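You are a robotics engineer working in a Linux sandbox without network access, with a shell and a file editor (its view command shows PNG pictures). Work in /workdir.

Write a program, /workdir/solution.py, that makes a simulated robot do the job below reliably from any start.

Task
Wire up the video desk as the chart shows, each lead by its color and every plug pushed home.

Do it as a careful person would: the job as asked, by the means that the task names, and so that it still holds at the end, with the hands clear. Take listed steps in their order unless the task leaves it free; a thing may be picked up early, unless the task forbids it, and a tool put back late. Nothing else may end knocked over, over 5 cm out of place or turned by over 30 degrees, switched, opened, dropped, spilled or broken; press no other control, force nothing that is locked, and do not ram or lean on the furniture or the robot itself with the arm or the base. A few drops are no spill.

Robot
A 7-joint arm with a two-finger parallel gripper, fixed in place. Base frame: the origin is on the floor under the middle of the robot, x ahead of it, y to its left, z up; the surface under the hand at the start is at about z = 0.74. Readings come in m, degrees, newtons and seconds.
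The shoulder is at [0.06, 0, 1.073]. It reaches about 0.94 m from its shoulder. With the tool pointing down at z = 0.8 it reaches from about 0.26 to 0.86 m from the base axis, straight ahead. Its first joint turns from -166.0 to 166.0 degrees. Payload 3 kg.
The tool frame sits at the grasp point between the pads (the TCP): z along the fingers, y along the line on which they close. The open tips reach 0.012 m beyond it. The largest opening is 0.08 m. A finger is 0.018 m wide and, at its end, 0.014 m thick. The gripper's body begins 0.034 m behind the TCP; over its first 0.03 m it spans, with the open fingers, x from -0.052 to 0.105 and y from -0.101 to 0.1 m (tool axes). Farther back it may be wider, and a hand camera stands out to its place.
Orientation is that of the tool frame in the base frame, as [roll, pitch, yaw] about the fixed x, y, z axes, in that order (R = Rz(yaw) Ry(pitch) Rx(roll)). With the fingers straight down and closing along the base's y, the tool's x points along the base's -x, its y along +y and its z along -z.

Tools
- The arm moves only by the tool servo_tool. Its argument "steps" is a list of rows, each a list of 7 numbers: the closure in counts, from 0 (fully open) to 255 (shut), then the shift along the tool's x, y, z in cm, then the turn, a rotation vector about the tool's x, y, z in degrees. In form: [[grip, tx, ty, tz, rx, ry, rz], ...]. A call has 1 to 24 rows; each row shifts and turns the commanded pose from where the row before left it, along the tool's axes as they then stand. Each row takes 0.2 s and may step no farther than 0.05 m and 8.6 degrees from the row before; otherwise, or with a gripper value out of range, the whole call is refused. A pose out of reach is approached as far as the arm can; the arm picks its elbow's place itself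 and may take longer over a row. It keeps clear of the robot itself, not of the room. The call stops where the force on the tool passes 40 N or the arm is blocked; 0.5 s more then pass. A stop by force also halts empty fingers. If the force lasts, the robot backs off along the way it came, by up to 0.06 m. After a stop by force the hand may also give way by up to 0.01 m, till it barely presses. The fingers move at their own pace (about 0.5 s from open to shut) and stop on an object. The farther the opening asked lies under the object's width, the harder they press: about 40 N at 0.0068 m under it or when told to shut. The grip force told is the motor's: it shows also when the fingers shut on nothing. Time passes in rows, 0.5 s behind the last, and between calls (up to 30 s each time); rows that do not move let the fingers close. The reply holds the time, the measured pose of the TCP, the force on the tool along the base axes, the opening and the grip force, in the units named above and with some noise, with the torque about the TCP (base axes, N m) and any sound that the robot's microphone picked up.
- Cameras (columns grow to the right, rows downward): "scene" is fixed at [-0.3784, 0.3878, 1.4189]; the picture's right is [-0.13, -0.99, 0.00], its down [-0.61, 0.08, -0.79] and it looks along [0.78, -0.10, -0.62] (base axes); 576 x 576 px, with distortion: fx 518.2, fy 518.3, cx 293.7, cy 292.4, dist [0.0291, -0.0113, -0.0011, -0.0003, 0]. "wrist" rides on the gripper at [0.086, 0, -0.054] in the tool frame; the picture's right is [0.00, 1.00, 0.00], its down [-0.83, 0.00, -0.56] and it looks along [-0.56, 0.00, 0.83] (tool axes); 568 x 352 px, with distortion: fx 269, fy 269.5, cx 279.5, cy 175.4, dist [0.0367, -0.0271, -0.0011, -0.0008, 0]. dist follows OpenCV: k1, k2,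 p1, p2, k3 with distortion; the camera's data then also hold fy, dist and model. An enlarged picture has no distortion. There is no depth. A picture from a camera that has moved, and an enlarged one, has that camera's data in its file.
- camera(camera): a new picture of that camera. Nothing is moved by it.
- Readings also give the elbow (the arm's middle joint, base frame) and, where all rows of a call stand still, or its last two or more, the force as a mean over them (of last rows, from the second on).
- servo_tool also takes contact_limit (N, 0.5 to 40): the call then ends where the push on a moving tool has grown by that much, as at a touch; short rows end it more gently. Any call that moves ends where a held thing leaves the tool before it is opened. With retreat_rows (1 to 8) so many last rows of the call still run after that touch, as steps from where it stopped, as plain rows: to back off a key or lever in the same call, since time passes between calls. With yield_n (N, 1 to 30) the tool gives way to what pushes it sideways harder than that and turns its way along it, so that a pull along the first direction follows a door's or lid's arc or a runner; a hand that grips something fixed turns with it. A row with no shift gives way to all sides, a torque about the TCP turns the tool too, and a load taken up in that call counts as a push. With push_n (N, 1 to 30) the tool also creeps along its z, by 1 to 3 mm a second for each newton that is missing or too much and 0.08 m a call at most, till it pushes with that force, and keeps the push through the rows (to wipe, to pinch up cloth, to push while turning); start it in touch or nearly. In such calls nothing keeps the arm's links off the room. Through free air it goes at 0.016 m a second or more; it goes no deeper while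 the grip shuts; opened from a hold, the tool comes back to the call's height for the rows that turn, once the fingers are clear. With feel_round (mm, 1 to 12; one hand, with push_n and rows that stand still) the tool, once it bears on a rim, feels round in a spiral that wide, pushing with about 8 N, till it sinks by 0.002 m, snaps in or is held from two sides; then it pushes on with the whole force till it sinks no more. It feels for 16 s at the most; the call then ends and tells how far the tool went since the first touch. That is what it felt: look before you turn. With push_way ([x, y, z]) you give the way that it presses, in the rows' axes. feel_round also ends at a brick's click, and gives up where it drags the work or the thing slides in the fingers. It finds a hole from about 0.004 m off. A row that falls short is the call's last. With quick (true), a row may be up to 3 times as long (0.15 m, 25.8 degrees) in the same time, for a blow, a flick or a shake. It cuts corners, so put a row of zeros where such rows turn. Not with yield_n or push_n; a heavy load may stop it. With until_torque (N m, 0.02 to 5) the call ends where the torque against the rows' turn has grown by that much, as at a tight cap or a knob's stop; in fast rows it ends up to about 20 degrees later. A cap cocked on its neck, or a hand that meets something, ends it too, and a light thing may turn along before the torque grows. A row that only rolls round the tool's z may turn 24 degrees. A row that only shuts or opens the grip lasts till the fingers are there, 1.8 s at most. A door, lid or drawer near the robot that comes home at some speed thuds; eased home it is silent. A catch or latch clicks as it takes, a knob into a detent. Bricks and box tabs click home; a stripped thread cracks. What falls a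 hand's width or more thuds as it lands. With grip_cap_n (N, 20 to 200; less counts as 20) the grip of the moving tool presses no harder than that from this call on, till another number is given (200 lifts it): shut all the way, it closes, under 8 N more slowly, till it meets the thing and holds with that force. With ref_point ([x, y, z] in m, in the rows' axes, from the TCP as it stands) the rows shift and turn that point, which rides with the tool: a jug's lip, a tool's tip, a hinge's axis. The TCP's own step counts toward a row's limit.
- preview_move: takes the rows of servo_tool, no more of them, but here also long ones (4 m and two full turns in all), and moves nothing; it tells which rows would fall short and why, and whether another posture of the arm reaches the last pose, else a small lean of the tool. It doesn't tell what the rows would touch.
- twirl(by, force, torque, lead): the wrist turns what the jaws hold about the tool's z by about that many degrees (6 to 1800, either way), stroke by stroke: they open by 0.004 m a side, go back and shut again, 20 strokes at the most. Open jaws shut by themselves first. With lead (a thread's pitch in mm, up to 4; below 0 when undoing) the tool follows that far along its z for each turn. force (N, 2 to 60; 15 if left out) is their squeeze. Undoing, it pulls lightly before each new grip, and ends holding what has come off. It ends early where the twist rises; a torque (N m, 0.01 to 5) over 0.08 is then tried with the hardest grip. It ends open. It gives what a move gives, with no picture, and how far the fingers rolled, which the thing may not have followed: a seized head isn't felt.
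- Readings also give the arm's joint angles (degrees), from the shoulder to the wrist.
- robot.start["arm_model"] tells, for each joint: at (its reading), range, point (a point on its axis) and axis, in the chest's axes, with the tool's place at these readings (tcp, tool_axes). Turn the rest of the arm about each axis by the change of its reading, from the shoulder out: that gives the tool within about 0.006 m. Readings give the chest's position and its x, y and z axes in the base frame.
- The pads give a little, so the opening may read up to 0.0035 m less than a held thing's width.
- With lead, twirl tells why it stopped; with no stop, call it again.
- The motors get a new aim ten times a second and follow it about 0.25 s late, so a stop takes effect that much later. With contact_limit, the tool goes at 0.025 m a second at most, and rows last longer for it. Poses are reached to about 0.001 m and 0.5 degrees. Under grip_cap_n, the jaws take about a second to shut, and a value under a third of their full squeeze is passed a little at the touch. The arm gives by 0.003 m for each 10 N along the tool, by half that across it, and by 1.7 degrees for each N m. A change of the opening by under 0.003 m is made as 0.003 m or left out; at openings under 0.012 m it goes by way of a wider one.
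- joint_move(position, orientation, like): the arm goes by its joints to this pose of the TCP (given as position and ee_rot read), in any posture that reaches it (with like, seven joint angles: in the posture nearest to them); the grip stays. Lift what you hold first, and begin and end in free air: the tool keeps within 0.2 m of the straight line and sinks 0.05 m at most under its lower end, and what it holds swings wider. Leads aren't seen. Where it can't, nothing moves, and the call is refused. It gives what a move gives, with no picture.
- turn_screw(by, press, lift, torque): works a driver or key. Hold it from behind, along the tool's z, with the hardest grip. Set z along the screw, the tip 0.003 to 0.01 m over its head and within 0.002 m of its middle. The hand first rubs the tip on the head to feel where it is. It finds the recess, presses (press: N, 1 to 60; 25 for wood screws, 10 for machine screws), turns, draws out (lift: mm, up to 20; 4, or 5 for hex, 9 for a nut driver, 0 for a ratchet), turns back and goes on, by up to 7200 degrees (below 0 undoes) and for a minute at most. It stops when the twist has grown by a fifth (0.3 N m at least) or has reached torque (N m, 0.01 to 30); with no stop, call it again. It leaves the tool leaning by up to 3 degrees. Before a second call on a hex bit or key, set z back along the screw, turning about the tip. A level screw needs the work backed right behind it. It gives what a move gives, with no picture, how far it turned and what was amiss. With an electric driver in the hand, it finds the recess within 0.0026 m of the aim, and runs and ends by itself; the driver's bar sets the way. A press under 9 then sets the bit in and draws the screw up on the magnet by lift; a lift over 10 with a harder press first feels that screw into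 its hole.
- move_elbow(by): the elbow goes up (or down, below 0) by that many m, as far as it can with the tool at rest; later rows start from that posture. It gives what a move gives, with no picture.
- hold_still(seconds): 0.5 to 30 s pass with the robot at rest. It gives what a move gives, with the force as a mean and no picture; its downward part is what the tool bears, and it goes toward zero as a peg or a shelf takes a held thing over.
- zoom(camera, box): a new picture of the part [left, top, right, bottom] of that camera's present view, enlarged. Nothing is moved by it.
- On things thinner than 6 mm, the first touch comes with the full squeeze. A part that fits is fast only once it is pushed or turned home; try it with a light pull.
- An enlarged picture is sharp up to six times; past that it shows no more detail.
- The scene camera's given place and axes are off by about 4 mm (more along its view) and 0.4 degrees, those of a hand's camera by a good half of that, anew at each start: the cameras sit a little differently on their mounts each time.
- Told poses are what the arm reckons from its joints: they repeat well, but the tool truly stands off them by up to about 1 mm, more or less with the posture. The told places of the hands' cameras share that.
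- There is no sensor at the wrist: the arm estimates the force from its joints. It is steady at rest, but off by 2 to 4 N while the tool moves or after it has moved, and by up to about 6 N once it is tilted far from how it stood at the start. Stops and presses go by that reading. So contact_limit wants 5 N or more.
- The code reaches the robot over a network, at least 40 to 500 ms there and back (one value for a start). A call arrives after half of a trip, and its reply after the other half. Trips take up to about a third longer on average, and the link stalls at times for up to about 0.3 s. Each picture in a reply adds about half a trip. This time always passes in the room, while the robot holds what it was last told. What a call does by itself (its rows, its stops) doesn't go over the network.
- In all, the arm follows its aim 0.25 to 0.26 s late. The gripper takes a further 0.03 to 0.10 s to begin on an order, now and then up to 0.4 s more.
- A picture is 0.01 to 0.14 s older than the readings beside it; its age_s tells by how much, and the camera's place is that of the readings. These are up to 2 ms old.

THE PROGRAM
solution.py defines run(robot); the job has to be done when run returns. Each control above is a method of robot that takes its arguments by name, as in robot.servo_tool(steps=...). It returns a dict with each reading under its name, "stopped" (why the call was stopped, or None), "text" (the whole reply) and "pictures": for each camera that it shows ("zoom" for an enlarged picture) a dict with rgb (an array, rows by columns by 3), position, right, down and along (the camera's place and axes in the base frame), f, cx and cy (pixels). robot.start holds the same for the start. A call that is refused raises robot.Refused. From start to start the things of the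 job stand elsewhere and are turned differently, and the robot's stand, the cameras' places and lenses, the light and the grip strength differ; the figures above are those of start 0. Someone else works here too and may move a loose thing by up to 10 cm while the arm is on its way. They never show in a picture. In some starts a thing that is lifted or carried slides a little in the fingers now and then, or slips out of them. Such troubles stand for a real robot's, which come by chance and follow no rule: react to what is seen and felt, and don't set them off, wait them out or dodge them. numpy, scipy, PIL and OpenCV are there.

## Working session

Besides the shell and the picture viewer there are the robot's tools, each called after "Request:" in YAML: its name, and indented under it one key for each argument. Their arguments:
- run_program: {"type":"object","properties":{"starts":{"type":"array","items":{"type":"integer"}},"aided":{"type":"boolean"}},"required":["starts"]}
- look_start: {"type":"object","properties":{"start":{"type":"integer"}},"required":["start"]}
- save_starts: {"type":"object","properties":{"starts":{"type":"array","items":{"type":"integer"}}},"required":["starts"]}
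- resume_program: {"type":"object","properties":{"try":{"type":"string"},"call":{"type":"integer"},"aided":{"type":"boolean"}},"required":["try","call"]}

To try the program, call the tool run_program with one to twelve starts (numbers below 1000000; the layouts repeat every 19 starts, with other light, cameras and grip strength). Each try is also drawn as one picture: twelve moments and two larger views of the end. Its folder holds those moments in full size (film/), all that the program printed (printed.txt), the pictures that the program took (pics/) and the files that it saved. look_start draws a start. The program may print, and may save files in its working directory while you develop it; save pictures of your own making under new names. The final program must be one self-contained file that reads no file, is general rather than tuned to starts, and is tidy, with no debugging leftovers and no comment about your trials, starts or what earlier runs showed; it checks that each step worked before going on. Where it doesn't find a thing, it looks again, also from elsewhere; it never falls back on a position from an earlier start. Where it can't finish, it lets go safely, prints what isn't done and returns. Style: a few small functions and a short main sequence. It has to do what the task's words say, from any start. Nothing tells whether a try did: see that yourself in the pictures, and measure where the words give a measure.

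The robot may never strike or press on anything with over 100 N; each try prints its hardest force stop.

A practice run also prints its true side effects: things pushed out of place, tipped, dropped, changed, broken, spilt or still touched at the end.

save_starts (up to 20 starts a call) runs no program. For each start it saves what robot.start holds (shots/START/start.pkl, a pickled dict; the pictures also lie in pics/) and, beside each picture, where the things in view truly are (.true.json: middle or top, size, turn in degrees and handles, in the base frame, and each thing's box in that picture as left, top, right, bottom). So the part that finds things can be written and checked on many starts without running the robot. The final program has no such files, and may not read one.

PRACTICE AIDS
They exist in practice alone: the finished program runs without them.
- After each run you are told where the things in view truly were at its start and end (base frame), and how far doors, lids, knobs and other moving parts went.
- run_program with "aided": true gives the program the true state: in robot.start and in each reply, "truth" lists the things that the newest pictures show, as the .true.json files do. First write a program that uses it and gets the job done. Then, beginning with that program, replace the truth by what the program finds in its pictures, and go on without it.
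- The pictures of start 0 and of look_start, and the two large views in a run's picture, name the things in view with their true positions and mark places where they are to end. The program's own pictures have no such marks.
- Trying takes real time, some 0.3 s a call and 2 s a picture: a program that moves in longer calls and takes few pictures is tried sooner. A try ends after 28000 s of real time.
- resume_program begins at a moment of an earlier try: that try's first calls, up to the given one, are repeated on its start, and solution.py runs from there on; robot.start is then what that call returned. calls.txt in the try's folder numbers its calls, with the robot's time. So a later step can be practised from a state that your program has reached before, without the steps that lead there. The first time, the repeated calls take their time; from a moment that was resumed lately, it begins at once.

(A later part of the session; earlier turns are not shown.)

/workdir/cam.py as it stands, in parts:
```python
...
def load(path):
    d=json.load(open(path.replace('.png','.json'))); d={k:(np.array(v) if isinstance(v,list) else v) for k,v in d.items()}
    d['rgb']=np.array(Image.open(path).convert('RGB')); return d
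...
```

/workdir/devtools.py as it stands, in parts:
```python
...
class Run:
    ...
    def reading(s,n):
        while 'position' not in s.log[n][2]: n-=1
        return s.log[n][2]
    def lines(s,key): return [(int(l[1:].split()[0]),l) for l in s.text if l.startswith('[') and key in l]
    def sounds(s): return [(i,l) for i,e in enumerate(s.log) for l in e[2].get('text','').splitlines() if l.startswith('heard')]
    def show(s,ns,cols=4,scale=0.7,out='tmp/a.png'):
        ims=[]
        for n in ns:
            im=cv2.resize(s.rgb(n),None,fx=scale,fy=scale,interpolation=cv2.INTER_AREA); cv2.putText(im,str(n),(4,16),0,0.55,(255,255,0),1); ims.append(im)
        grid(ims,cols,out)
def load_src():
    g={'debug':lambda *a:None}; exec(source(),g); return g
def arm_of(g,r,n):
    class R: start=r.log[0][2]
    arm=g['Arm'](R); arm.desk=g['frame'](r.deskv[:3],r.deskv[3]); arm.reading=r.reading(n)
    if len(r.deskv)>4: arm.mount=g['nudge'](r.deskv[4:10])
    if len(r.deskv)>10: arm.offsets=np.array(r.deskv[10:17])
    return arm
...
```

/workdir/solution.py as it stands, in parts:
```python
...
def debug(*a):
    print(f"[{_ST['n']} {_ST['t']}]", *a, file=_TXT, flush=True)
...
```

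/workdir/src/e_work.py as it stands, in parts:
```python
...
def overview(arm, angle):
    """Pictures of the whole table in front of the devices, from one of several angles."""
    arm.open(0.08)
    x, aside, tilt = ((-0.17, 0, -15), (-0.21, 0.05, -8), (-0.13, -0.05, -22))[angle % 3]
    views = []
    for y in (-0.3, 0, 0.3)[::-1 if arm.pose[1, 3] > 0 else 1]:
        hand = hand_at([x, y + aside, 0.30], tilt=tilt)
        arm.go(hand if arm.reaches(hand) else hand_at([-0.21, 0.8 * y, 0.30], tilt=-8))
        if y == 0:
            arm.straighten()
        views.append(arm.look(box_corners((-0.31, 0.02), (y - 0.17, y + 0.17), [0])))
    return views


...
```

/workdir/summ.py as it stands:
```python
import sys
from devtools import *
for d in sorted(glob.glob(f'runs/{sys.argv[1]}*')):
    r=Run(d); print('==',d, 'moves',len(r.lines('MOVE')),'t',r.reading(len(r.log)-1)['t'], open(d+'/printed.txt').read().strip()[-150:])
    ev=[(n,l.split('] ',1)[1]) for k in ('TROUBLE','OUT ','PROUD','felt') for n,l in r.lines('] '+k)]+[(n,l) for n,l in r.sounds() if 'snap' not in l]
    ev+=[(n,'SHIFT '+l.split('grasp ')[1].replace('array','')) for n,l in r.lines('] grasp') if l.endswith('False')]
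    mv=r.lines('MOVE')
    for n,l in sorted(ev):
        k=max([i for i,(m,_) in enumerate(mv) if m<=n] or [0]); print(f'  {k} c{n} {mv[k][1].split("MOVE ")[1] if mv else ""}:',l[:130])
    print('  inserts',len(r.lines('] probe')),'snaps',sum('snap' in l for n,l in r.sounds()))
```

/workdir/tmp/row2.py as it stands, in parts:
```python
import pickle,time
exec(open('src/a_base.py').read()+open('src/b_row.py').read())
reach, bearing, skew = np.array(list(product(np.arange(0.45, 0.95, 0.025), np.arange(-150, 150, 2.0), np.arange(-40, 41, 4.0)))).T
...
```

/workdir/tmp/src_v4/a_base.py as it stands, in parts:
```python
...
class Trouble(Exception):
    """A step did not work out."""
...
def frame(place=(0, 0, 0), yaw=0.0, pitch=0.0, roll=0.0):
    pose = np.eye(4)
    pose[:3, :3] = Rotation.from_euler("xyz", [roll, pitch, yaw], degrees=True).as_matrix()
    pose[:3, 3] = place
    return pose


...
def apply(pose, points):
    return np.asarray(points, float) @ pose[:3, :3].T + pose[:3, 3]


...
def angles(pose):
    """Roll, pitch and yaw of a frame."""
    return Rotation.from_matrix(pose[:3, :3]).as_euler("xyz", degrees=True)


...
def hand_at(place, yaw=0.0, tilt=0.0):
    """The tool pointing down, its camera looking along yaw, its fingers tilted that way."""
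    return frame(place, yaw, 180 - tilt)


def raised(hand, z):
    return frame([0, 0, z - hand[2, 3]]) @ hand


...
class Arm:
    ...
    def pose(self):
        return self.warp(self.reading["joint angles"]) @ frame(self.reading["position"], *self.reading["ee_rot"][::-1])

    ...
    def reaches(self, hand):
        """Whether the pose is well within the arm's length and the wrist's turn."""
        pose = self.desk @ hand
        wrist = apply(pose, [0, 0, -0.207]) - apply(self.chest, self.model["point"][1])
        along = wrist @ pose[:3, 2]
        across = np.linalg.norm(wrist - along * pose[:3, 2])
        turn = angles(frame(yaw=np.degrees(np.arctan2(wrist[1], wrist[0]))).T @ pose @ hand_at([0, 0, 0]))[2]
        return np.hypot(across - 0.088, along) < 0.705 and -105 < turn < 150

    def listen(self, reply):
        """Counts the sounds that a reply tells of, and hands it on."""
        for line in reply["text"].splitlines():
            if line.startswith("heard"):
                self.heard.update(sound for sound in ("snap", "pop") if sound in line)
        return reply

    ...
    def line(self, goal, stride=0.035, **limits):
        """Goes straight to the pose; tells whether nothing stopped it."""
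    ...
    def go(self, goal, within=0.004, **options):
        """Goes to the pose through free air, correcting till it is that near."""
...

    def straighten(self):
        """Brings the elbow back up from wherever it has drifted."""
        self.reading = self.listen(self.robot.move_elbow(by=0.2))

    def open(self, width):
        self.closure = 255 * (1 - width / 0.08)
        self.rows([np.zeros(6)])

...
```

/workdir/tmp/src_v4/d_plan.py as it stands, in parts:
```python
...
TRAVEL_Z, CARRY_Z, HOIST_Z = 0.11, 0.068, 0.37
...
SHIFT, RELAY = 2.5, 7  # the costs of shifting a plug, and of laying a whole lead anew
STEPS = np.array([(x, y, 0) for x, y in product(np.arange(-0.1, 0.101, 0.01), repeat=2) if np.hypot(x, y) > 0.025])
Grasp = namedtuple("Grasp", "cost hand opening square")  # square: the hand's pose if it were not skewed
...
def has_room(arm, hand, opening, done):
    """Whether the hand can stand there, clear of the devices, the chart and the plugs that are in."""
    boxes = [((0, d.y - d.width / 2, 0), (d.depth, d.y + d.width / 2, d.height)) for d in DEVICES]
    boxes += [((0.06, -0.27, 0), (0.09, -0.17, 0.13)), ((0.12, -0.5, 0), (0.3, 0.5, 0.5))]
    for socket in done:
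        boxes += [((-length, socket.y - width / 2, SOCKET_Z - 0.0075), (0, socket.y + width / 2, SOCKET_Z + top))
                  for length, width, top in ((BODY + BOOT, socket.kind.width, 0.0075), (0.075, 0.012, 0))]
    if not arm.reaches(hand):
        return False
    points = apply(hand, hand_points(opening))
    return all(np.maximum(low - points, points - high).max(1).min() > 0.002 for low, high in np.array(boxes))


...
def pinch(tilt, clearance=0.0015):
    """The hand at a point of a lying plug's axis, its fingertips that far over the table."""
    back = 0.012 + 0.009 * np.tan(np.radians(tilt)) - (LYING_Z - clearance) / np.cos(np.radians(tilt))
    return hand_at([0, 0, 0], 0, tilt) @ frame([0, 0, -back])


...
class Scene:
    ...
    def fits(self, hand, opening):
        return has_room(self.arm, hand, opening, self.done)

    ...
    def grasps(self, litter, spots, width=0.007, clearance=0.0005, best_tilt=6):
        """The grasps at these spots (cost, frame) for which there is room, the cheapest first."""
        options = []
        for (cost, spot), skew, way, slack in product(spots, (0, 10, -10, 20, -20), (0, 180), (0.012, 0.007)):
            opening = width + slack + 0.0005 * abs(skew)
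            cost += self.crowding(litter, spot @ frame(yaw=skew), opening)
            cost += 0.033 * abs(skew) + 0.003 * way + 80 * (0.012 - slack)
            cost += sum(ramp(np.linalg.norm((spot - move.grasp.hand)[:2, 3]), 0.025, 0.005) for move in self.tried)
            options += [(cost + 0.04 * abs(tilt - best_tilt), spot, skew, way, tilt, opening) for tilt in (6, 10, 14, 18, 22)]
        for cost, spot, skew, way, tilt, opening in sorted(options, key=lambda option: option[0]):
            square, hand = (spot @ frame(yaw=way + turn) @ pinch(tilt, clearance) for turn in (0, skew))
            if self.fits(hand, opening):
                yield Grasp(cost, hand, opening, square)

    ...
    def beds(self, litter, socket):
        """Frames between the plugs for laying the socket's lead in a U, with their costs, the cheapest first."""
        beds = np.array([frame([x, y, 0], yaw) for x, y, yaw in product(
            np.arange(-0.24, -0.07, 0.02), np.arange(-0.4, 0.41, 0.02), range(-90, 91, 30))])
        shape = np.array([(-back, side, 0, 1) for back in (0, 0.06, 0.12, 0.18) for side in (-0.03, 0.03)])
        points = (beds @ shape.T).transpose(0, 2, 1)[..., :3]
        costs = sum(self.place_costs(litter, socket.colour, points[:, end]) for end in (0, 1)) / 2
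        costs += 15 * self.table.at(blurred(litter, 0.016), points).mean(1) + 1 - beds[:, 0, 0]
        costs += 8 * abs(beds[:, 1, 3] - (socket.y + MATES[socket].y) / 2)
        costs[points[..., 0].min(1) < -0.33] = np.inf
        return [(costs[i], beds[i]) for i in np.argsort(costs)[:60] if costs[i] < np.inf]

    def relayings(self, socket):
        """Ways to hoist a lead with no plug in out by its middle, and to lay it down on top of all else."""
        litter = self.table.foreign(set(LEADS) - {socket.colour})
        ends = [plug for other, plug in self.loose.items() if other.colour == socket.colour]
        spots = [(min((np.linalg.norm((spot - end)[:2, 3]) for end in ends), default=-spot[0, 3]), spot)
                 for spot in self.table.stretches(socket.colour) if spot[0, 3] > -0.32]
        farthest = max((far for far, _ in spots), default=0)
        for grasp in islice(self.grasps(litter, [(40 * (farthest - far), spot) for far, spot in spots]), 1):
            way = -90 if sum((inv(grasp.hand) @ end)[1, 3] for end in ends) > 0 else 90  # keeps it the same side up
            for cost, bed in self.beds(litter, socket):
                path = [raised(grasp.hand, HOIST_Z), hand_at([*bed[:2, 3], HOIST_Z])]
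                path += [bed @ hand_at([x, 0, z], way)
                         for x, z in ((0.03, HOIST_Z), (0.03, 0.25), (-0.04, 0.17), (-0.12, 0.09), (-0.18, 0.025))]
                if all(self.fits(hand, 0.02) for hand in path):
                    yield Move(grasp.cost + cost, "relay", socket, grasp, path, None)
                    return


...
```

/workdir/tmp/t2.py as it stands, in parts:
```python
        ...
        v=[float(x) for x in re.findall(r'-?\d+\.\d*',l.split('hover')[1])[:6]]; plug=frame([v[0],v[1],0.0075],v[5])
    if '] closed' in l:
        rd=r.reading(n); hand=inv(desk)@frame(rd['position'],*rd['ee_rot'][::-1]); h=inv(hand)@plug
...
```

```bash
cd /workdir; python3 summ.py 029 | cut -c1-140 | grep -v SHIFT | awk '{k=$0; sub(/^ *[0-9]+ c[0-9]+/,"",k); if(k!=p) print; p=k}'; cat tmp/t12.py
```

```text
== runs/029_start80 moves 16 t 1348.8 All plugs are home.
  inserts 12 snaps 12
== runs/029_start81 moves 34 t 1864.5 All plugs are home.
  3 c245 sound deck L: TROUBLE the arm was stopped: stopped in row 5: the force on the tool changed by as much as was ask
  7 c323 receiver CAM A: TROUBLE the fingers met something
  16 c532 sound deck L: TROUBLE the arm was stopped: stopped in row 3: the force on the tool changed by as much as was ask
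  27 c828 sound deck L: TROUBLE the arm was stopped: stopped in row 4: the force on the tool changed by as much as was ask
  inserts 12 snaps 12
== runs/029_start82 moves 16 t 1241.2 All plugs are home.
  inserts 12 snaps 12
== runs/029_start84 moves 17 t 1192.8 All plugs are home.
  9 c403 switcher IN 1: TROUBLE the fingers met something
  inserts 12 snaps 12
== runs/029_start85 moves 3 t 630.8 reamp OUT, switcher MIC, receiver CAM A, switcher IN 1, receiver CAM B, switcher IN 2, monitor IN, switc
  2 c211 monitor IN: TROUBLE the arm does not get there
  inserts 1 snaps 1
== runs/029_start86 moves 38 t 2122.8 All plugs are home.
  6 c326 monitor IN: TROUBLE the plug is not seen in the fingers
  17 c610 monitor IN: TROUBLE the plug sits badly in the fingers
  21 c735 switcher L: TROUBLE the arm was stopped: stopped in row 1: the force on the tool changed by as much as was ask
  23 c800 monitor IN: TROUBLE the plug sits badly in the fingers
  29 c942 switcher L: TROUBLE the fingers met something
  30 c981 inspect: PROUD monitor IN 0.000933927684290542
  31 c1016 switcher L: heard: pop
  32 c1054 inspect: PROUD monitor IN 0.011540613124366083
  35 c1174 inspect: OUT monitor IN None
  inserts 14 snaps 13
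== runs/029_start87 moves 19 t 1239.7 All plugs are home.
  7 c324 receiver CAM B: TROUBLE the fingers met something
  inserts 12 snaps 12
== runs/029_start88 moves 16 t 1154.2 All plugs are home.
  0 c150 receiver CAM A: TROUBLE the arm does not get there
  2 c241 switcher R: TROUBLE the arm does not get there
  inserts 12 snaps 12
== runs/029_start89 moves 0 t 250.8 tcher MIC, receiver CAM A, switcher IN 1, receiver CAM B, switcher IN 2, switcher OUT, monitor IN, switc
  0 c79 : TROUBLE the arm does not get there
  inserts 0 snaps 0
== runs/029_start90 moves 26 t 1627.4 All plugs are home.
  1 c180 receiver CAM B: TROUBLE the fingers met something
  4 c236 switcher OUT: TROUBLE the fingers met something
  14 c495 switcher IN 2: TROUBLE the arm was stopped: stopped in row 5: the force on the tool changed by as much as was ask
  21 c668 receiver CAM A: TROUBLE the fingers met something
  inserts 12 snaps 12
== runs/029_start91 moves 24 t 1512.3 All plugs are home.
  0 c115 monitor IN: heard: thud
  4 c257 switcher IN 1: TROUBLE the arm was stopped: stopped in row 2: the force on the tool changed by as much as was ask
  18 c589 switcher MIC: TROUBLE the arm was stopped: stopped in row 1: the force on the tool changed by as much as was ask
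  inserts 12 snaps 12
== runs/029_start92 moves 15 t 1251.4 All plugs are home.
  inserts 12 snaps 12
import sys; sys.path.insert(0,'.')
from devtools import *
g=load_src(); np.set_printoptions(suppress=True,precision=4,linewidth=160); globals().update({k:v for k,v in g.items() if not k.startswith('__') and k!='debug'})
r=Run(sys.argv[1])
for n in range(int(sys.argv[2]),int(sys.argv[3])):
    e=r.log[n]
    if e[0]!='servo_tool': print(n,e[0]); continue
    arm=arm_of(g,r,n); print(n,len(e[1]['steps']),e[1].get('contact_limit'),arm.pose[:3,3],np.round(angles(arm.pose),1),np.round(arm.desk[:3,:3].T@arm.reading['contact_force'],1),np.round(arm.desk[:3,:3].T@arm.reading['torque'],2),arm.reading['opening'],(arm.reading['stopped'] or '')[:30])
```

```bash
cd /workdir; python3 - <<'E'
from devtools import *
np.set_printoptions(suppress=True,precision=3,linewidth=200)
g=load_src()
for run in ('029_start85','029_start89'):
    r=Run(run); n=min(n for n,l in r.lines('does not get there'))
    print(run,n)
    for k in range(n-12,n+8):
        e=r.log[k]
        if 'position' in e[2]:
            a=arm_of(g,r,k); print(k,e[0],a.pose[:3,3],np.round(g['angles'](a.pose)),e[2]['joint angles'],e[2]['stopped'])
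    print(r.log[n][2]['text'])
print(r.log[0][2]['arm_model']['range'])
E
```

```text
029_start85 87
75 servo_tool [-0.291 -0.056  0.111] [-180.    0. -117.] [-9.4, -12.7, -33.5, 173.1, -21.7, 18.7, -84.4] None
76 servo_tool [-0.169 -0.299  0.299] [180. -15. 180.] [-15.7, 10.9, -31.7, 109.8, -5.5, 71.4, -45.1] None
78 servo_tool [-0.172 -0.     0.299] [-180.  -15.  180.] [-1.5, -18.5, -14.2, 140.4, -8.7, 72.3, -10.6] None
79 move_elbow [-0.172 -0.     0.299] [-180.  -15.  180.] [-1.5, -18.5, -14.2, 140.4, -8.7, 72.3, -10.7] None
81 servo_tool [-0.171  0.301  0.3  ] [-180.  -15. -180.] [15.2, -14.4, 8.2, 137.0, 8.1, 71.4, 19.4] None
83 servo_tool [-0.171  0.3    0.3  ] [-180.  -15. -180.] [15.2, -14.4, 8.1, 137.0, 8.0, 71.5, 18.9] None
84 servo_tool [-0.28   0.251  0.269] [-180.    6. -120.] [27.7, -50.5, -2.7, 172.0, 1.6, 53.3, -34.8] None
85 servo_tool [-0.281  0.25   0.188] [-180.    6. -120.] [70.5, -58.6, -62.5, 173.8, -60.1, 55.5, 4.9] None
86 servo_tool [-0.281  0.25   0.187] [-180.    6. -120.] [70.4, -58.5, -62.6, 173.8, -60.2, 55.3, 4.8] None
87 servo_tool [-0.281  0.25   0.187] [-180.    6. -120.] [70.4, -58.5, -62.6, 173.8, -60.2, 55.3, 4.8] None
88 servo_tool [-0.281  0.25   0.187] [-180.    6. -120.] [70.4, -58.5, -62.6, 173.8, -60.2, 55.3, 4.8] None
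89 servo_tool [-0.281  0.25   0.187] [-180.    6. -120.] [70.4, -58.5, -62.6, 173.8, -60.2, 55.3, 4.8] None
90 servo_tool [-0.281  0.25   0.187] [-180.    6. -120.] [70.4, -58.5, -62.6, 173.8, -60.2, 55.3, 4.8] None
91 servo_tool [-0.17   0.301  0.299] [-180.  -15. -180.] [91.4, -32.1, -62.1, 136.1, -19.9, 74.6, 44.2] None
93 servo_tool [-0.17  -0.001  0.3  ] [-180.  -15. -180.] [60.7, -50.7, -65.6, 136.7, -41.5, 90.2, 20.0] None
94 move_elbow [-0.17  0.    0.3 ] [-180.  -15. -180.] [14.8, -20.3, -29.4, 139.9, -13.5, 73.5, -6.2] None
t: 201.9
position: [0.3144, 0.1289, 0.9275]
ee_rot: [-179.9, 6.2, -120.3]
contact_force: [0.0, -1.9, 2.0]
torque: [-0.02, -0.01, -0.1]
opening: 0.0191
grip_force: 0.1
joint angles: [70.4, -58.5, -62.6, 173.8, -60.2, 55.3, 4.8]
elbow: [0.045, -0.2601, 1.2709]
out of reach, approached as far as the arm can: row 1 (row 1: the arm would meet the robot's body; short by 0.029 m and 0.0 degrees)
joints allow a turn about the tool's z of: [110.0, 0.0]
chest position: [-0.0001, -0.0001, 1.0729]
chest axes: [[1.0, 0.0, 0.0], [0.0, 1.0, 0.0], [0.0, 0.0, 1.0]]
029_start89 55
43 servo_tool [-0.22   0.069  0.37 ] [ 180.    6. -108.] [-28.5, -44.7, -29.5, 148.1, -15.2, 72.0, -72.9] None
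44 servo_tool [-0.126  0.084  0.37 ] [-180.    0. -180.] [-38.1, -22.5, -15.7, 135.4, -6.5, 66.2, -5.3] None
45 servo_tool [-0.096  0.078  0.37 ] [ 180.   -0. -100.] [-25.0, -18.1, -27.8, 129.8, -9.2, 66.9, -82.7] None
46 servo_tool [-0.096  0.079  0.25 ] [ 180.    0. -100.] [-24.2, -9.3, -31.1, 140.7, -6.3, 47.6, -85.3] None
47 servo_tool [-0.165  0.092  0.17 ] [ 180.    0. -100.] [-25.7, -10.5, -31.5, 156.7, -9.9, 32.8, -83.0] None
48 servo_tool [-0.244  0.104  0.09 ] [ 180.    0. -100.] [-25.8, -4.4, -33.2, 171.0, -10.2, 13.0, -83.7] None
49 servo_tool [-0.303  0.115  0.024] [ 180.   -0. -100.] [-37.5, 15.6, 1.9, 164.3, 96.0, -0.6, -166.5] None
50 servo_tool [-0.303  0.115  0.024] [ 180.   -0. -100.] [-37.5, 15.6, 1.9, 164.3, 96.0, -0.6, -166.5] None
51 servo_tool [-0.303  0.115  0.109] [-180.   -0. -100.] [-127.7, 24.5, 85.8, 157.6, 127.2, -31.4, -209.3] None
52 servo_tool [-0.303  0.115  0.109] [-180.   -0. -100.] [-127.8, 24.5, 85.8, 157.6, 127.2, -31.4, -209.3] None
53 servo_tool [-0.292  0.132  0.126] [ 180.   -1. -107.] [-123.6, 20.5, 84.9, 153.6, 137.3, -32.6, -209.0] None
54 servo_tool [-0.287  0.14   0.131] [ 180.   -2. -110.] [-120.6, 18.2, 83.0, 151.8, 142.0, -32.7, -208.9] None
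55 servo_tool [-0.285  0.144  0.133] [-180.   -2. -112.] [-118.3, 16.9, 81.4, 151.1, 144.1, -32.7, -208.6] None
56 servo_tool [-0.285  0.144  0.133] [-180.   -2. -112.] [-118.3, 16.9, 81.5, 151.1, 144.0, -32.7, -208.6] None
57 servo_tool [-0.285  0.144  0.133] [-180.   -2. -112.] [-118.3, 16.9, 81.5, 151.1, 144.0, -32.7, -208.6] None
58 servo_tool [-0.285  0.144  0.133] [-180.   -2. -112.] [-118.3, 16.9, 81.5, 151.1, 144.0, -32.7, -208.6] None
59 servo_tool [-0.282  0.15   0.137] [-180.   -2. -114.] [-116.0, 15.0, 79.2, 149.7, 148.3, -32.7, -209.8] None
60 servo_tool [-0.28   0.153  0.139] [-180.   -2. -116.] [-114.8, 14.8, 78.8, 149.3, 148.7, -33.1, -208.1] None
61 servo_tool [-0.279  0.156  0.141] [-179.   -2. -117.] [-113.7, 13.2, 77.9, 148.9, 151.1, -32.6, -209.2] None
62 servo_tool [-0.279  0.156  0.14 ] [-179.   -2. -117.] [-113.8, 13.3, 77.9, 148.9, 151.1, -32.6, -209.2] None
t: 115.4
position: [0.2363, -0.2017, 0.8735]
ee_rot: [-180.0, -2.1, -156.9]
contact_force: [-1.5, 1.2, -1.2]
torque: [-0.06, -0.09, -0.22]
opening: 0.08
grip_force: 0.2
joint angles: [-118.3, 16.9, 81.4, 151.1, 144.1, -32.7, -208.6]
elbow: [0.0831, -0.13, 1.3719]
out of reach, approached as far as the arm can: row 1 (row 1: joint 6, 7 at its end (1 is at the shoulder); short by 0.019 m and 5.0 degrees)
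joints allow a turn about the tool's z of: [350.0, 0.0]
chest position: [0.0002, 0.0001, 1.073]
chest axes: [[1.0, 0.0, 0.0], [0.0, 1.0, -0.0001], [0.0, 0.0001, 1.0]]
[[-164.0, 164.0], [-99.0, 99.0], [-164.0, 164.0], [6.0, 174.0], [-164.0, 164.0], [-33.0, 179.0], [-209.0, 119.0]]
```

```bash
cd /workdir; cat > tmp/t32.py <<'E'
from devtools import *
g=load_src(); np.set_printoptions(suppress=True,precision=3,linewidth=200); globals().update({k:v for k,v in g.items() if not k.startswith('__') and k not in('debug','grid')})
for d in sorted(sum([glob.glob(f'runs/{p}*') for p in sys.argv[1:]],[])):
    log=pickle.load(open(d+'/log.pkl','rb')); s0=log[0][2]; sh=np.array(s0['chest position'])+s0['arm_model']['point'][1]
    R=[];Q=[]
    for e in log:
        if 'position' in e[2] and 'joint angles' in e[2]:
            pose=frame(e[2]['position'],*e[2]['ee_rot'][::-1]); w=apply(pose,[0,0,-0.207])-sh
            along=w@pose[:3,2]; across=np.linalg.norm(w-along*pose[:3,2])
            R.append((np.hypot(*w[:2]),np.hypot(across-0.088,along))); Q.append(e[2]['joint angles'])
    R=np.array(R);Q=np.array(Q); n=int(d.split('start')[1])
    if R[:,0].min()<0.36: print(d[5:],n%19,'min r,d',R.min(0),'q min',Q.min(0).round(),'max',Q.max(0).round(),'short',sum('out of reach' in e[2].get('text','') for e in log))
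E
python3 tmp/t32.py 025 026 027 028 029
```

```text
025_start41 3 min r,d [0.341 0.303] q min [-40. -35. -51.  81. -86.  -5. -88.] max [116.  53.  72. 158.  26.  75. 118.] short 18
025_start50 12 min r,d [0.288 0.26 ] q min [ -92.  -50.  -62.   80.  -87.  -17. -119.] max [ 79.  57.  58. 165.  99.  84. 119.] short 15
025_start52 14 min r,d [0.31  0.222] q min [-138.  -62.  -62.   69.  -49.  -11. -121.] max [114.  60. 126. 172.  69.  79.  96.] short 15
026_start57 0 min r,d [0.321 0.286] q min [ -19.  -40.  -54.   80.  -56.   -7. -132.] max [126.  46.  48. 161.  61.  74. 119.] short 20
026_start64 7 min r,d [0.331 0.295] q min [ -58.  -38.  -16.   81.  -65.   -9. -106.] max [ 74.  48.  75. 159.  13.  76.  99.] short 15
026_start66 9 min r,d [0.301 0.266] q min [-125.  -45.  -30.   79. -104.  -14. -135.] max [ 40.  51. 134. 164.  93.  84. 119.] short 15
027_start70 13 min r,d [0.349 0.267] q min [-164.  -34.  -13.   59. -115.  -12.  -99.] max [-39.  72. 119. 162.  27. 105. 119.] short 15
027_start71 14 min r,d [0.321 0.238] q min [ -10.  -43.  -70.   70.  -36.  -11. -131.] max [135.  50.  35. 169.  78.  78.  92.] short 17
028_start76 0 min r,d [0.319 0.232] q min [ -56.  -43.  -65.   80.  -70.  -10. -140.] max [127.  50. 158. 170.  67.  76. 117.] short 27
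028_start77 1 min r,d [0.327 0.257] q min [ -37.  -55. -149.   59.  -93.   -9. -164.] max [141.  70.   6. 164.  86.  90. 118.] short 23
028_start79 3 min r,d [0.308 0.221] q min [  -7.  -39.  -50.   81.  -58.   -6. -132.] max [127.  46.  38. 172. 102.  74. 118.] short 22
028_start83 7 min r,d [0.28  0.212] q min [ -24.  -60.  -98.   81.  -44.  -14. -141.] max [150.  51.  51. 172.  85.  81. 113.] short 22
029_start81 5 min r,d [0.355 0.297] q min [ -10.  -33.  -46.   52.  -41.   -4. -131.] max [ 89.  72.  35. 159.  50.  90. 117.] short 39
029_start82 6 min r,d [0.352 0.266] q min [ -1. -38. -58.  63. -27.  -4. -88.] max [108.  55.  41. 164.  99.  78. 119.] short 21
029_start84 8 min r,d [0.326 0.257] q min [  -4.  -42.  -72.   59.  -26.  -10. -139.] max [132.  61.  27. 164.  73.  84.  76.] short 22
029_start85 9 min r,d [0.24  0.165] q min [-133.  -66.  -66.   96.  -60.  -33. -198.] max [ 91.  53. 125. 174. 164.  98. 119.] short 75
029_start87 11 min r,d [0.354 0.266] q min [ -14.  -35. -116.   52.  -44.   -2. -116.] max [164.  67.  44. 165.  85.  90. 119.] short 24
029_start88 12 min r,d [0.22  0.154] q min [-164.  -74.  -44.   79. -108.  -14. -156.] max [ 41.  60. 148. 174. 112. 101. 118.] short 35
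029_start89 13 min r,d [0.253 0.165] q min [-128.  -52.  -71.   95.  -37.  -33. -210.] max [ 51.  43.  86. 171. 162.  76.  28.] short 76
029_start90 14 min r,d [0.302 0.216] q min [-139.  -62.  -48.   68.  -99.   -8. -117.] max [ 90.  54. 164. 172. 107.  94. 119.] short 31
029_start91 15 min r,d [0.328 0.241] q min [ -37.  -32.  -69.   55. -102.   -8. -150.] max [127.  64.  75. 168.  76.  88. 118.] short 29
```

```bash
cd /workdir; python3 - <<'E'
from devtools import *
np.set_printoptions(suppress=True,precision=3,linewidth=200)
g=load_src()
r=Run('029_start85')
for k in range(192,218):
    e=r.log[k]
    if 'position' in e[2]:
        a=arm_of(g,r,k); print(k,e[0],a.pose[:3,3],np.round(g['angles'](a.pose)),e[2]['joint angles'],e[2]['stopped'],[l[40:130] for l in e[2]['text'].splitlines() if 'out of' in l])
r=Run('027_start70')
from collections import Counter
print(Counter((e[0],l[:150]) for e in r.log for l in e[2].get('text','').splitlines() if 'out of reach' in l))
for k,e in enumerate(r.log):
    if e[0]=='move_elbow': print(k,r.reading(k-1)['joint angles'],e[2]['joint angles'], round(e[2]['t']-r.reading(k-1)['t'],1))
E
```

```text
192 servo_tool [-0.17 -0.    0.3 ] [180. -15. 180.] [-78.9, -34.5, 57.1, 139.5, 21.6, 76.1, -38.2] None []
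193 move_elbow [-0.17  -0.     0.301] [180. -15. 180.] [-47.4, -20.6, 29.3, 140.3, 4.9, 72.0, -22.8] None ['rm can: row 1']
195 servo_tool [-0.17   0.301  0.3  ] [180. -15. 180.] [-30.6, -23.0, 50.7, 136.1, 22.3, 75.3, 6.8] None []
197 servo_tool [-0.073 -0.113  0.141] [ 180.  -22. -180.] [-51.5, 23.9, 28.9, 116.9, -22.0, 64.7, -9.6] None []
199 servo_tool [-0.073 -0.112  0.142] [-180.  -22. -180.] [-51.5, 23.9, 29.0, 117.0, -22.0, 64.7, -9.6] None []
200 servo_tool [-0.188 -0.09   0.112] [180.   6. 158.] [-61.7, 2.6, 29.7, 158.9, 0.2, 13.1, -10.7] None []
201 servo_tool [-0.189 -0.091  0.043] [-180.    6.  159.] [-48.3, 17.5, 9.4, 154.9, -31.5, 2.4, 13.5] None []
202 servo_tool [-0.189 -0.09   0.013] [180.   6. 158.] [-40.6, 23.9, 1.2, 152.7, -34.1, -2.8, 16.2] None []
203 servo_tool [-0.189 -0.09   0.013] [180.   6. 158.] [-40.6, 23.9, 1.2, 152.7, -34.1, -2.8, 16.2] None []
204 servo_tool [-0.189 -0.09   0.015] [180.   6. 158.] [-41.1, 23.4, 1.7, 152.9, -34.0, -2.5, 16.0] None []
205 servo_tool [-0.29  -0.03   0.016] [-180.    6.  158.] [-17.2, 20.4, -21.5, 172.1, -27.6, -19.1, 11.2] None []
206 servo_tool [-0.29  -0.03   0.016] [-180.    6.  158.] [-17.3, 20.4, -21.5, 172.1, -27.5, -19.1, 11.2] None []
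207 servo_tool [-0.289 -0.029  0.11 ] [-180.    6.  159.] [-102.5, 21.6, 84.5, 155.9, 123.6, -26.5, -125.8] None []
208 servo_tool [-0.289 -0.029  0.11 ] [-180.    6.  159.] [-102.5, 21.7, 84.5, 155.9, 123.5, -26.5, -125.8] None []
209 servo_tool [-0.263 -0.087  0.152] [-179.    3.  163.] [-75.8, 12.0, 43.6, 136.6, 163.4, -32.6, -182.5] None ['rm can: row 3 (row 3: joint 5, 6 at its end (1 is at the shoulder); short by 0.02 m and 3.']
210 servo_tool [-0.263 -0.09   0.154] [-179.    3.  163.] [-76.3, 12.0, 43.7, 136.3, 163.6, -33.0, -182.9] None ['rm can: row 1 (row 1: joint 5, 6 at its end (1 is at the shoulder); short by 0.032 m and 3']
211 servo_tool [-0.263 -0.092  0.155] [-178.    3.  163.] [-76.5, 11.7, 43.8, 136.3, 163.6, -32.7, -183.1] None ['rm can: row 1 (row 1: joint 5, 6 at its end (1 is at the shoulder); short by 0.031 m and 3']
212 servo_tool [-0.263 -0.092  0.155] [-178.    3.  163.] [-76.5, 11.7, 43.8, 136.3, 163.6, -32.7, -183.1] None []
213 servo_tool [-0.263 -0.092  0.155] [-178.    3.  163.] [-76.5, 11.7, 43.8, 136.3, 163.6, -32.7, -183.1] None []
214 servo_tool [-0.263 -0.092  0.155] [-178.    3.  163.] [-76.5, 11.7, 43.8, 136.3, 163.6, -32.7, -183.1] None []
215 servo_tool [-0.261 -0.093  0.156] [-178.    3.  164.] [-76.6, 12.0, 43.9, 135.9, 163.5, -33.0, -183.7] None ['rm can: row 1 (row 1: joint 5, 6 at its end (1 is at the shoulder); short by 0.03 m and 3.']
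216 servo_tool [-0.262 -0.095  0.157] [-178.    4.  164.] [-77.0, 11.5, 44.0, 136.1, 163.7, -32.6, -184.1] None ['rm can: row 1 (row 1: joint 5, 6 at its end (1 is at the shoulder); short by 0.03 m and 3.']
217 servo_tool [-0.261 -0.097  0.157] [-178.    4.  164.] [-77.1, 11.8, 43.8, 135.7, 163.4, -32.7, -184.1] None ['rm can: row 1 (row 1: joint 5, 6 at its end (1 is at the shoulder); short by 0.029 m and 3']
Counter({('move_elbow', 'out of reach, approached as far as the arm can: row 1'): 15})
32 [-98.2, -14.7, 30.8, 135.4, 1.5, 71.1, -24.9] [-98.1, -14.7, 30.8, 135.4, 1.5, 71.1, -24.9] 1.0
60 [-91.9, -13.6, 24.8, 135.0, -0.1, 71.5, -23.1] [-91.8, -13.6, 24.9, 135.0, -0.1, 71.5, -23.1] 0.9
88 [-95.0, -14.2, 28.1, 135.2, 0.6, 71.2, -23.8] [-95.1, -14.2, 28.1, 135.2, 0.6, 71.3, -23.9] 0.9
116 [-100.8, -15.0, 33.3, 135.1, 2.1, 71.4, -25.2] [-100.8, -15.0, 33.3, 135.1, 2.1, 71.3, -25.2] 0.9
144 [-84.1, -13.4, 17.5, 135.7, -1.7, 70.8, -21.6] [-84.1, -13.4, 17.5, 135.7, -1.7, 70.8, -21.6] 1.0
165 [-104.4, -15.7, 36.9, 135.4, 3.0, 71.2, -26.2] [-104.4, -15.7, 36.9, 135.4, 3.0, 71.3, -26.3] 0.9
193 [-117.8, -19.4, 49.3, 135.1, 8.0, 71.8, -30.4] [-109.6, -16.7, 41.7, 135.1, 4.7, 71.4, -27.6] 1.1
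220 [-126.8, -23.7, 57.1, 134.9, 13.0, 72.6, -34.8] [-104.2, -15.7, 36.7, 135.3, 3.2, 71.1, -26.1] 1.4
249 [-118.4, -19.4, 49.6, 134.7, 8.4, 72.2, -30.9] [-108.8, -16.4, 40.7, 134.8, 4.7, 71.7, -27.5] 1.1
278 [-121.3, -20.8, 52.3, 135.0, 9.9, 71.9, -31.8] [-111.3, -17.3, 43.3, 135.2, 5.6, 71.3, -27.9] 1.1
297 [-160.3, 55.2, 109.4, 131.2, -46.9, 94.3, 18.6] [-163.1, 49.3, 109.8, 131.8, -43.2, 90.3, 15.3] 1.1
325 [-155.4, 65.8, 109.7, 130.0, -53.2, 102.1, 24.2] [-163.8, 47.3, 109.9, 131.9, -42.0, 89.0, 14.3] 1.3
355 [-153.9, 69.1, 110.0, 129.5, -54.7, 104.8, 25.9] [-163.4, 47.6, 109.6, 131.7, -42.1, 89.3, 14.6] 1.5
383 [-160.9, 53.4, 109.4, 131.2, -45.7, 93.0, 17.3] [-163.8, 47.0, 109.8, 131.7, -41.7, 88.8, 13.7] 1.1
413 [-156.7, 61.5, 109.3, 130.0, -50.7, 99.3, 22.2] [-162.8, 48.3, 109.6, 131.5, -42.7, 90.0, 15.0] 1.2
```

```bash
cd /workdir; python3 - <<'E'
p='src/a_base.py'; s=open(p).read()
s=s.replace('''        """Whether the pose is well within the arm's length and the wrist's turn."""''','''        """Whether the pose is well within the elbow's bend and the wrist's turn."""''')
s=s.replace("return np.hypot(across - 0.088, along) < 0.705 and -105 < turn < 150","return 0.23 < np.hypot(across - 0.088, along) < 0.705 and -105 < turn < 150")
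s=s.replace('''    def straighten(self):
        """Brings the elbow back up from wherever it has drifted."""
        self.reading = self.listen(self.robot.move_elbow(by=0.2))
''','''    def swing(self, goal):
        """Goes to a pose high over the table by the joints, which undoes any twist that the arm has got into."""
        pose = self.desk @ goal
        upright = [np.degrees(np.arctan2(pose[1, 3], pose[0, 3])), -20, 0, 135, 0, 70, 0]
        self.reading = self.listen(self.robot.joint_move(position=pose[:3, 3].tolist(), orientation=angles(pose).tolist(),
                                                         like=list(map(float, upright))))
''')
open(p,'w').write(s)
p='src/d_plan.py'; s=open(p).read()
s=s.replace('''    """Whether the hand can stand there, clear of the devices, the chart and the plugs that are in."""''','''    """Whether the hand can come down there, clear of the devices, the chart and the plugs that are in."""''')
s=s.replace("    if not arm.reaches(hand):\n        return False","    if not (arm.reaches(hand) and arm.reaches(raised(hand, max(hand[2, 3], TRAVEL_Z)))):\n        return False")
s=s.replace("back = 0.012 + 0.009 * np.tan(np.radians(tilt))","back = 0.012 + 0.009 * np.tan(np.radians(abs(tilt)))")
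s=s.replace("for tilt in (6, 10, 14, 18, 22)]","for tilt in TILTS]")
s=s.replace("STEPS = np.array","TILTS = (-22, -12, 6, 10, 14, 18, 22)\nSTEPS = np.array")
s=s.replace("for i in np.argsort(costs)[:60] if costs[i] < np.inf]","for i in np.argsort(costs) if costs[i] < np.inf]")
s=s.replace("if all(self.fits(hand, 0.02) for hand in path):","if all(self.fits(hand, 0.02) for hand in reversed(path)):")
open(p,'w').write(s)
p='src/e_work.py'; s=open(p).read()
s=s.replace('''        arm.go(hand if arm.reaches(hand) else hand_at([-0.21, 0.8 * y, 0.30], tilt=-8))
        if y == 0:
            arm.straighten()
''','''        hand = next(filter(arm.reaches, [hand, hand_at([-0.21, 0.8 * y, 0.30], tilt=-8)]), hand_at([-0.17, y, 0.30], tilt=-15))
        if not views and not arm.line(hand):
            raise Trouble("the arm was stopped: " + arm.reading["stopped"])
        arm.swing(hand)
''')
open(p,'w').write(s)
E
cat > tmp/body.py <<'E'

def test(arm, robot):
    for k in range(3):
        try:
            views = overview(arm, k)
            debug("ok", arm.reading["joint angles"], arm.reading["text"])
        except (Trouble, robot.Refused) as t:
            debug("fail", t)
E
python3 mkres.py 029_start89 55 tmp/body.py; cp solution.py tmp/s89.py; python3 mkres.py 029_start85 211 tmp/body.py; cp solution.py tmp/s85.py; cp tmp/s89.py solution.py; sed -n 50,58p runs/029_start89/calls.txt | cut -c1-100
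```

```text
50 108.9 s servo_tool
51 111.4 s servo_tool
52 112.5 s servo_tool
53 113.6 s servo_tool
54 114.5 s servo_tool
55 115.4 s servo_tool
56 116.3 s servo_tool
57 117.4 s servo_tool
58 118.3 s servo_tool
```

Request:
resume_program:
  try: "029_start89"
  call: 55

```text
start 89: the program ran to its end; ended at 149 s after 24 calls; force stops 0; side effects: none; picture: runs/030_start89/film.png
truly, at the start (base frame, m): red lead middle [0.439, -0.066, 0.743]; red jack plug middle [0.531, -0.155, 0.747], turned -149.0 degrees; red jack plug middle [0.475, -0.189, 0.747], turned -149.0 degrees; yellow lead middle [0.338, -0.25, 0.743]; yellow video plug middle [0.453, -0.28, 0.747], turned -121.0 degrees; yellow video plug middle [0.419, -0.336, 0.747], turned -121.0 degrees; green lead middle [0.27, -0.36, 0.743]; green video plug middle [0.363, -0.433, 0.747], turned -144.0 degrees; green video plug middle [0.31, -0.471, 0.747], turned -144.0 degrees; blue lead middle [0.059, -0.438, 0.743]; blue video plug middle [0.182, -0.44, 0.747], turned -104.0 degrees; blue video plug middle [0.153, -0.493, 0.747], turned -103.0 degrees; white lead middle [0.046, -0.533, 0.744]; white jack plug middle [0.149, -0.606, 0.747], turned -138.0 degrees; white jack plug middle [0.114, -0.637, 0.747], turned -133.0 degrees; orange lead middle [-0.069, -0.656, 0.743]
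truly, at the end (base frame, m): red lead middle [0.439, -0.066, 0.743]; red jack plug middle [0.531, -0.155, 0.747], turned -149.0 degrees; red jack plug middle [0.475, -0.189, 0.747], turned -149.0 degrees; yellow lead middle [0.338, -0.25, 0.743]; yellow video plug middle [0.453, -0.28, 0.747], turned -121.0 degrees; yellow video plug middle [0.419, -0.336, 0.747], turned -121.0 degrees; green lead middle [0.244, -0.265, 0.744]; green video plug middle [0.344, -0.326, 0.748], turned -142.0 degrees; green video plug middle [0.277, -0.386, 0.747], turned -148.0 degrees; blue lead middle [0.059, -0.438, 0.743]; blue video plug middle [0.182, -0.44, 0.747], turned -104.0 degrees; blue video plug middle [0.153, -0.493, 0.747], turned -103.0 degrees; white lead middle [0.046, -0.533, 0.744]; white jack plug middle [0.149, -0.606, 0.747], turned -138.0 degrees; white jack plug middle [0.114, -0.637, 0.747], turned -133.0 degrees; orange lead middle [-0.069, -0.656, 0.743]
```

```bash
cd /workdir; cat > tmp/t33.py <<'E'
from devtools import *
np.set_printoptions(suppress=True,precision=3,linewidth=200)
d=glob.glob('runs/'+sys.argv[1]+'*')[0]; log=pickle.load(open(d+'/log.pkl','rb'))
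for k,e in list(enumerate(log))[:int(sys.argv[2])]:
    if 'position' in e[2]: print(k,e[0],e[2].get('t'),e[2]['position'],e[2]['ee_rot'],e[2]['joint angles'],e[2].get('stopped'))
E
python3 tmp/t33.py 030 30; head -20 runs/030*/debug.txt; cp tmp/s85.py solution.py
```

```text
0 start 115.4 [0.2363, -0.2016, 0.8733] [-180.0, -2.1, -156.9] [-118.3, 16.9, 81.4, 151.1, 144.1, -32.7, -208.6] None
1 servo_tool 116.3 [0.2363, -0.2016, 0.8733] [-180.0, -2.1, -156.9] [-118.3, 16.9, 81.5, 151.1, 144.0, -32.7, -208.6] None
2 servo_tool 117.2 [0.243, -0.1997, 0.8772] [-179.9, -2.2, -159.6] [-116.1, 15.3, 79.8, 149.9, 147.4, -32.8, -208.5] None
3 joint_move 123.3 [0.4273, -0.1732, 1.0402] [179.7, -14.7, 135.1] [-36.7, -14.4, 9.1, 136.8, 7.0, 71.6, 13.6] None
5 joint_move 125.9 [0.2162, -0.3851, 1.0403] [180.0, -14.9, 134.9] [-52.2, -12.9, -12.9, 135.1, -8.2, 71.7, -15.8] None
7 joint_move 128.3 [0.0032, -0.5965, 1.0406] [-180.0, -15.1, 135.1] [-95.1, 16.3, 3.4, 100.0, -12.4, 74.5, -42.4] None
9 servo_tool 130.2 [0.0026, -0.5969, 1.0396] [-179.8, -15.1, 135.1] [-95.1, 16.3, 3.3, 100.1, -12.5, 74.3, -42.4] None
10 servo_tool 131.5 [0.0109, -0.5334, 1.0408] [179.7, -7.9, 134.8] [-96.1, 2.7, 2.7, 118.7, -6.4, 64.3, -45.2] None
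11 joint_move 133.1 [0.0098, -0.5335, 1.0399] [-179.8, -8.2, 134.7] [-114.0, 2.8, 20.8, 119.0, -8.0, 64.0, -44.1] None
13 joint_move 135.9 [0.2229, -0.3213, 1.0396] [-180.0, -8.2, 135.2] [-56.0, -26.7, -5.8, 148.9, -5.3, 65.7, -13.6] None
15 joint_move 138.6 [0.4346, -0.1097, 1.0401] [179.9, -7.8, 134.8] [-31.2, -22.0, 12.8, 144.5, 9.1, 64.3, 21.1] None
17 servo_tool 139.8 [0.4346, -0.1097, 1.0401] [-180.0, -7.8, 134.8] [-31.2, -22.0, 12.8, 144.5, 9.1, 64.3, 21.1] None
18 servo_tool 142.2 [0.4211, -0.2364, 1.04] [180.0, -22.2, 135.1] [-37.8, -4.7, 2.8, 126.2, 4.0, 80.4, 8.5] None
19 joint_move 143.5 [0.4201, -0.2369, 1.0402] [-180.0, -22.2, 135.0] [-26.3, -4.9, -8.5, 126.3, 3.2, 80.4, 9.2] None
21 joint_move 145.9 [0.2079, -0.4491, 1.0403] [180.0, -21.9, 135.1] [-42.3, 1.1, -26.2, 119.6, -8.3, 79.7, -20.7] None
23 joint_move 148.3 [-0.0043, -0.6605, 1.0398] [-179.9, -21.9, 135.0] [-76.4, 33.8, -20.0, 75.7, -5.6, 86.5, -48.6] None
[0 0] desk 0.33526914922497864 -0.5055203212013679 0.7402419370544912 -45.052100460611086 0.0002623738170356588 -0.0022717633999887114 0.0015696701168542513 -0.03416052700995959 0.0752065944749489 -0.0394799268698164 -6.291887317444121e-05 -0.003676752651404709 -0.00448368574438178 0.008183075257694466 -0.043777687446726395 -0.013231640926834706 -0.029153526189742308
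[8 128.3] ok [-95.1, 16.3, 3.4, 100.0, -12.4, 74.5, -42.4] t: 128.3
position: [0.0032, -0.5965, 1.0406]
ee_rot: [-180.0, -15.1, 135.1]
contact_force: [-0.6, 1.9, -0.8]
torque: [0.02, -0.11, -0.12]
opening: 0.08
grip_force: 0.0
joint angles: [-95.1, 16.3, 3.4, 100.0, -12.4, 74.5, -42.4]
elbow: [0.05, -0.1669, 1.3531]
chest position: [0.0001, 0.0, 1.073]
chest axes: [[1.0, -0.0002, 0.0], [0.0002, 1.0, 0.0], [0.0, 0.0, 1.0]]
[16 138.6] ok [-31.2, -22.0, 12.8, 144.5, 9.1, 64.3, 21.1] t: 138.6
position: [0.4346, -0.1097, 1.0401]
ee_rot: [179.9, -7.8, 134.8]
contact_force: [-2.0, 0.5, -1.3]
torque: [0.01, -0.31, -0.19]
opening: 0.08
grip_force: 0.0
joint angles: [-31.2, -22.0, 12.8, 144.5, 9.1, 64.3, 21.1]
```

Request:
resume_program:
  try: "029_start85"
  call: 211

```text
start 85: the program ran to its end; ended at 555 s after 24 calls; force stops 0; side effects: none; picture: runs/031_start85/film.png
truly, at the start (base frame, m): red lead middle [0.291, 0.267, 0.743]; red jack plug middle [0.419, 0.256, 0.747], turned -110.0 degrees; red jack plug middle [0.396, 0.194, 0.747], turned -110.0 degrees; yellow lead middle [0.38, 0.1, 0.743]; yellow video plug middle [0.498, 0.095, 0.747], turned -109.0 degrees; yellow video plug middle [0.477, 0.033, 0.747], turned -109.0 degrees; green lead middle [0.444, -0.009, 0.743]; green video plug middle [0.566, -0.009, 0.747], turned -112.0 degrees; green video plug middle [0.54, -0.07, 0.747], turned -112.0 degrees; blue lead middle [0.404, -0.183, 0.743]; blue video plug middle [0.521, -0.168, 0.747], turned -99.0 degrees; blue video plug middle [0.511, -0.233, 0.747], turned -99.0 degrees; white lead middle [0.352, -0.376, 0.743]; white jack plug middle [0.462, -0.31, 0.747], turned -74.0 degrees; white jack plug middle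 [0.481, -0.374, 0.747], turned -74.0 degrees; orange lead middle [0.315, -0.47, 0.743]
truly, at the end (base frame, m): red lead middle [0.35, 0.198, 0.744]; red jack plug middle [0.403, 0.302, 0.748], turned -61.0 degrees; red jack plug middle [0.515, 0.184, 0.748], turned -88.0 degrees; yellow lead middle [0.38, 0.1, 0.743]; yellow video plug middle [0.498, 0.095, 0.747], turned -109.0 degrees; yellow video plug middle [0.477, 0.033, 0.747], turned -109.0 degrees; green lead middle [0.372, -0.016, 0.743]; green video plug middle [0.476, 0.01, 0.747], turned -105.0 degrees; green video plug middle [0.493, -0.045, 0.747], turned -99.0 degrees; blue lead middle [0.419, -0.093, 0.752]; blue video plug middle [0.577, -0.143, 0.775], turned -90.0 degrees; blue video plug middle [0.36, -0.194, 0.747], turned -177.0 degrees; white lead middle [0.334, -0.557, 0.743]; white jack plug middle [0.355, -0.426, 0.748], turned -29.0 degrees; white jack plug middle [0.438, -0.474, 0.748], turned -32.0 degrees; orange lead middle [0.376, -0.284, 0.743]
```

```bash
cd /workdir; python3 - <<'E'
p='src/e_work.py'; s=open(p).read()
s=s.replace('''        hand = next(filter(arm.reaches, [hand, hand_at([-0.21, 0.8 * y, 0.30], tilt=-8)]), hand_at([-0.17, y, 0.30], tilt=-15))
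''','''        hand = hand if arm.reaches(hand) else hand_at([-0.21, 0.8 * y, 0.30], tilt=-8)
''')
open(p,'w').write(s)
import glob
from collections import Counter
C=Counter()
for d in sorted(glob.glob('runs/0[12]*')):
    try: L=open(d+'/debug.txt').read().splitlines()
    except: continue
    name=None
    for l in L:
        if '] MOVE' in l: name=l.split('MOVE ')[1]
        if '] closed' in l and name and ('CAM' in name or 'IN' in name or name=='switcher OUT'):
            w=float(l.split('closed ')[1].split()[0]); C[round(w*1000)]+=1
            if 0.009<w<0.019 or w>0.0215: print(d,name,l[:60])
print(sorted(C.items()))
E
```

```text
runs/013_start1 receiver CAM B [685 1240.0] closed 0.0232 [0.6, 0.2, -2.8] [-0.0001 -0.0007
runs/013_start1 receiver CAM B [705 1273.2] closed 0.0232 [1.5, 0.5, 0.8] [-0.0001  0.0003 
runs/013_start1 receiver CAM B [721 1301.5] closed 0.0152 [0.9, 0.0, -2.0] [ 0.     -0.0001
runs/013_start1 receiver CAM B [872 1597.2] closed 0.0239 [0.3, 0.8, -2.8] [-0.0004  0.0003
[(2, 2), (3, 26), (4, 3), (5, 4), (6, 3), (15, 1), (20, 473), (21, 4), (23, 2), (24, 1)]
```

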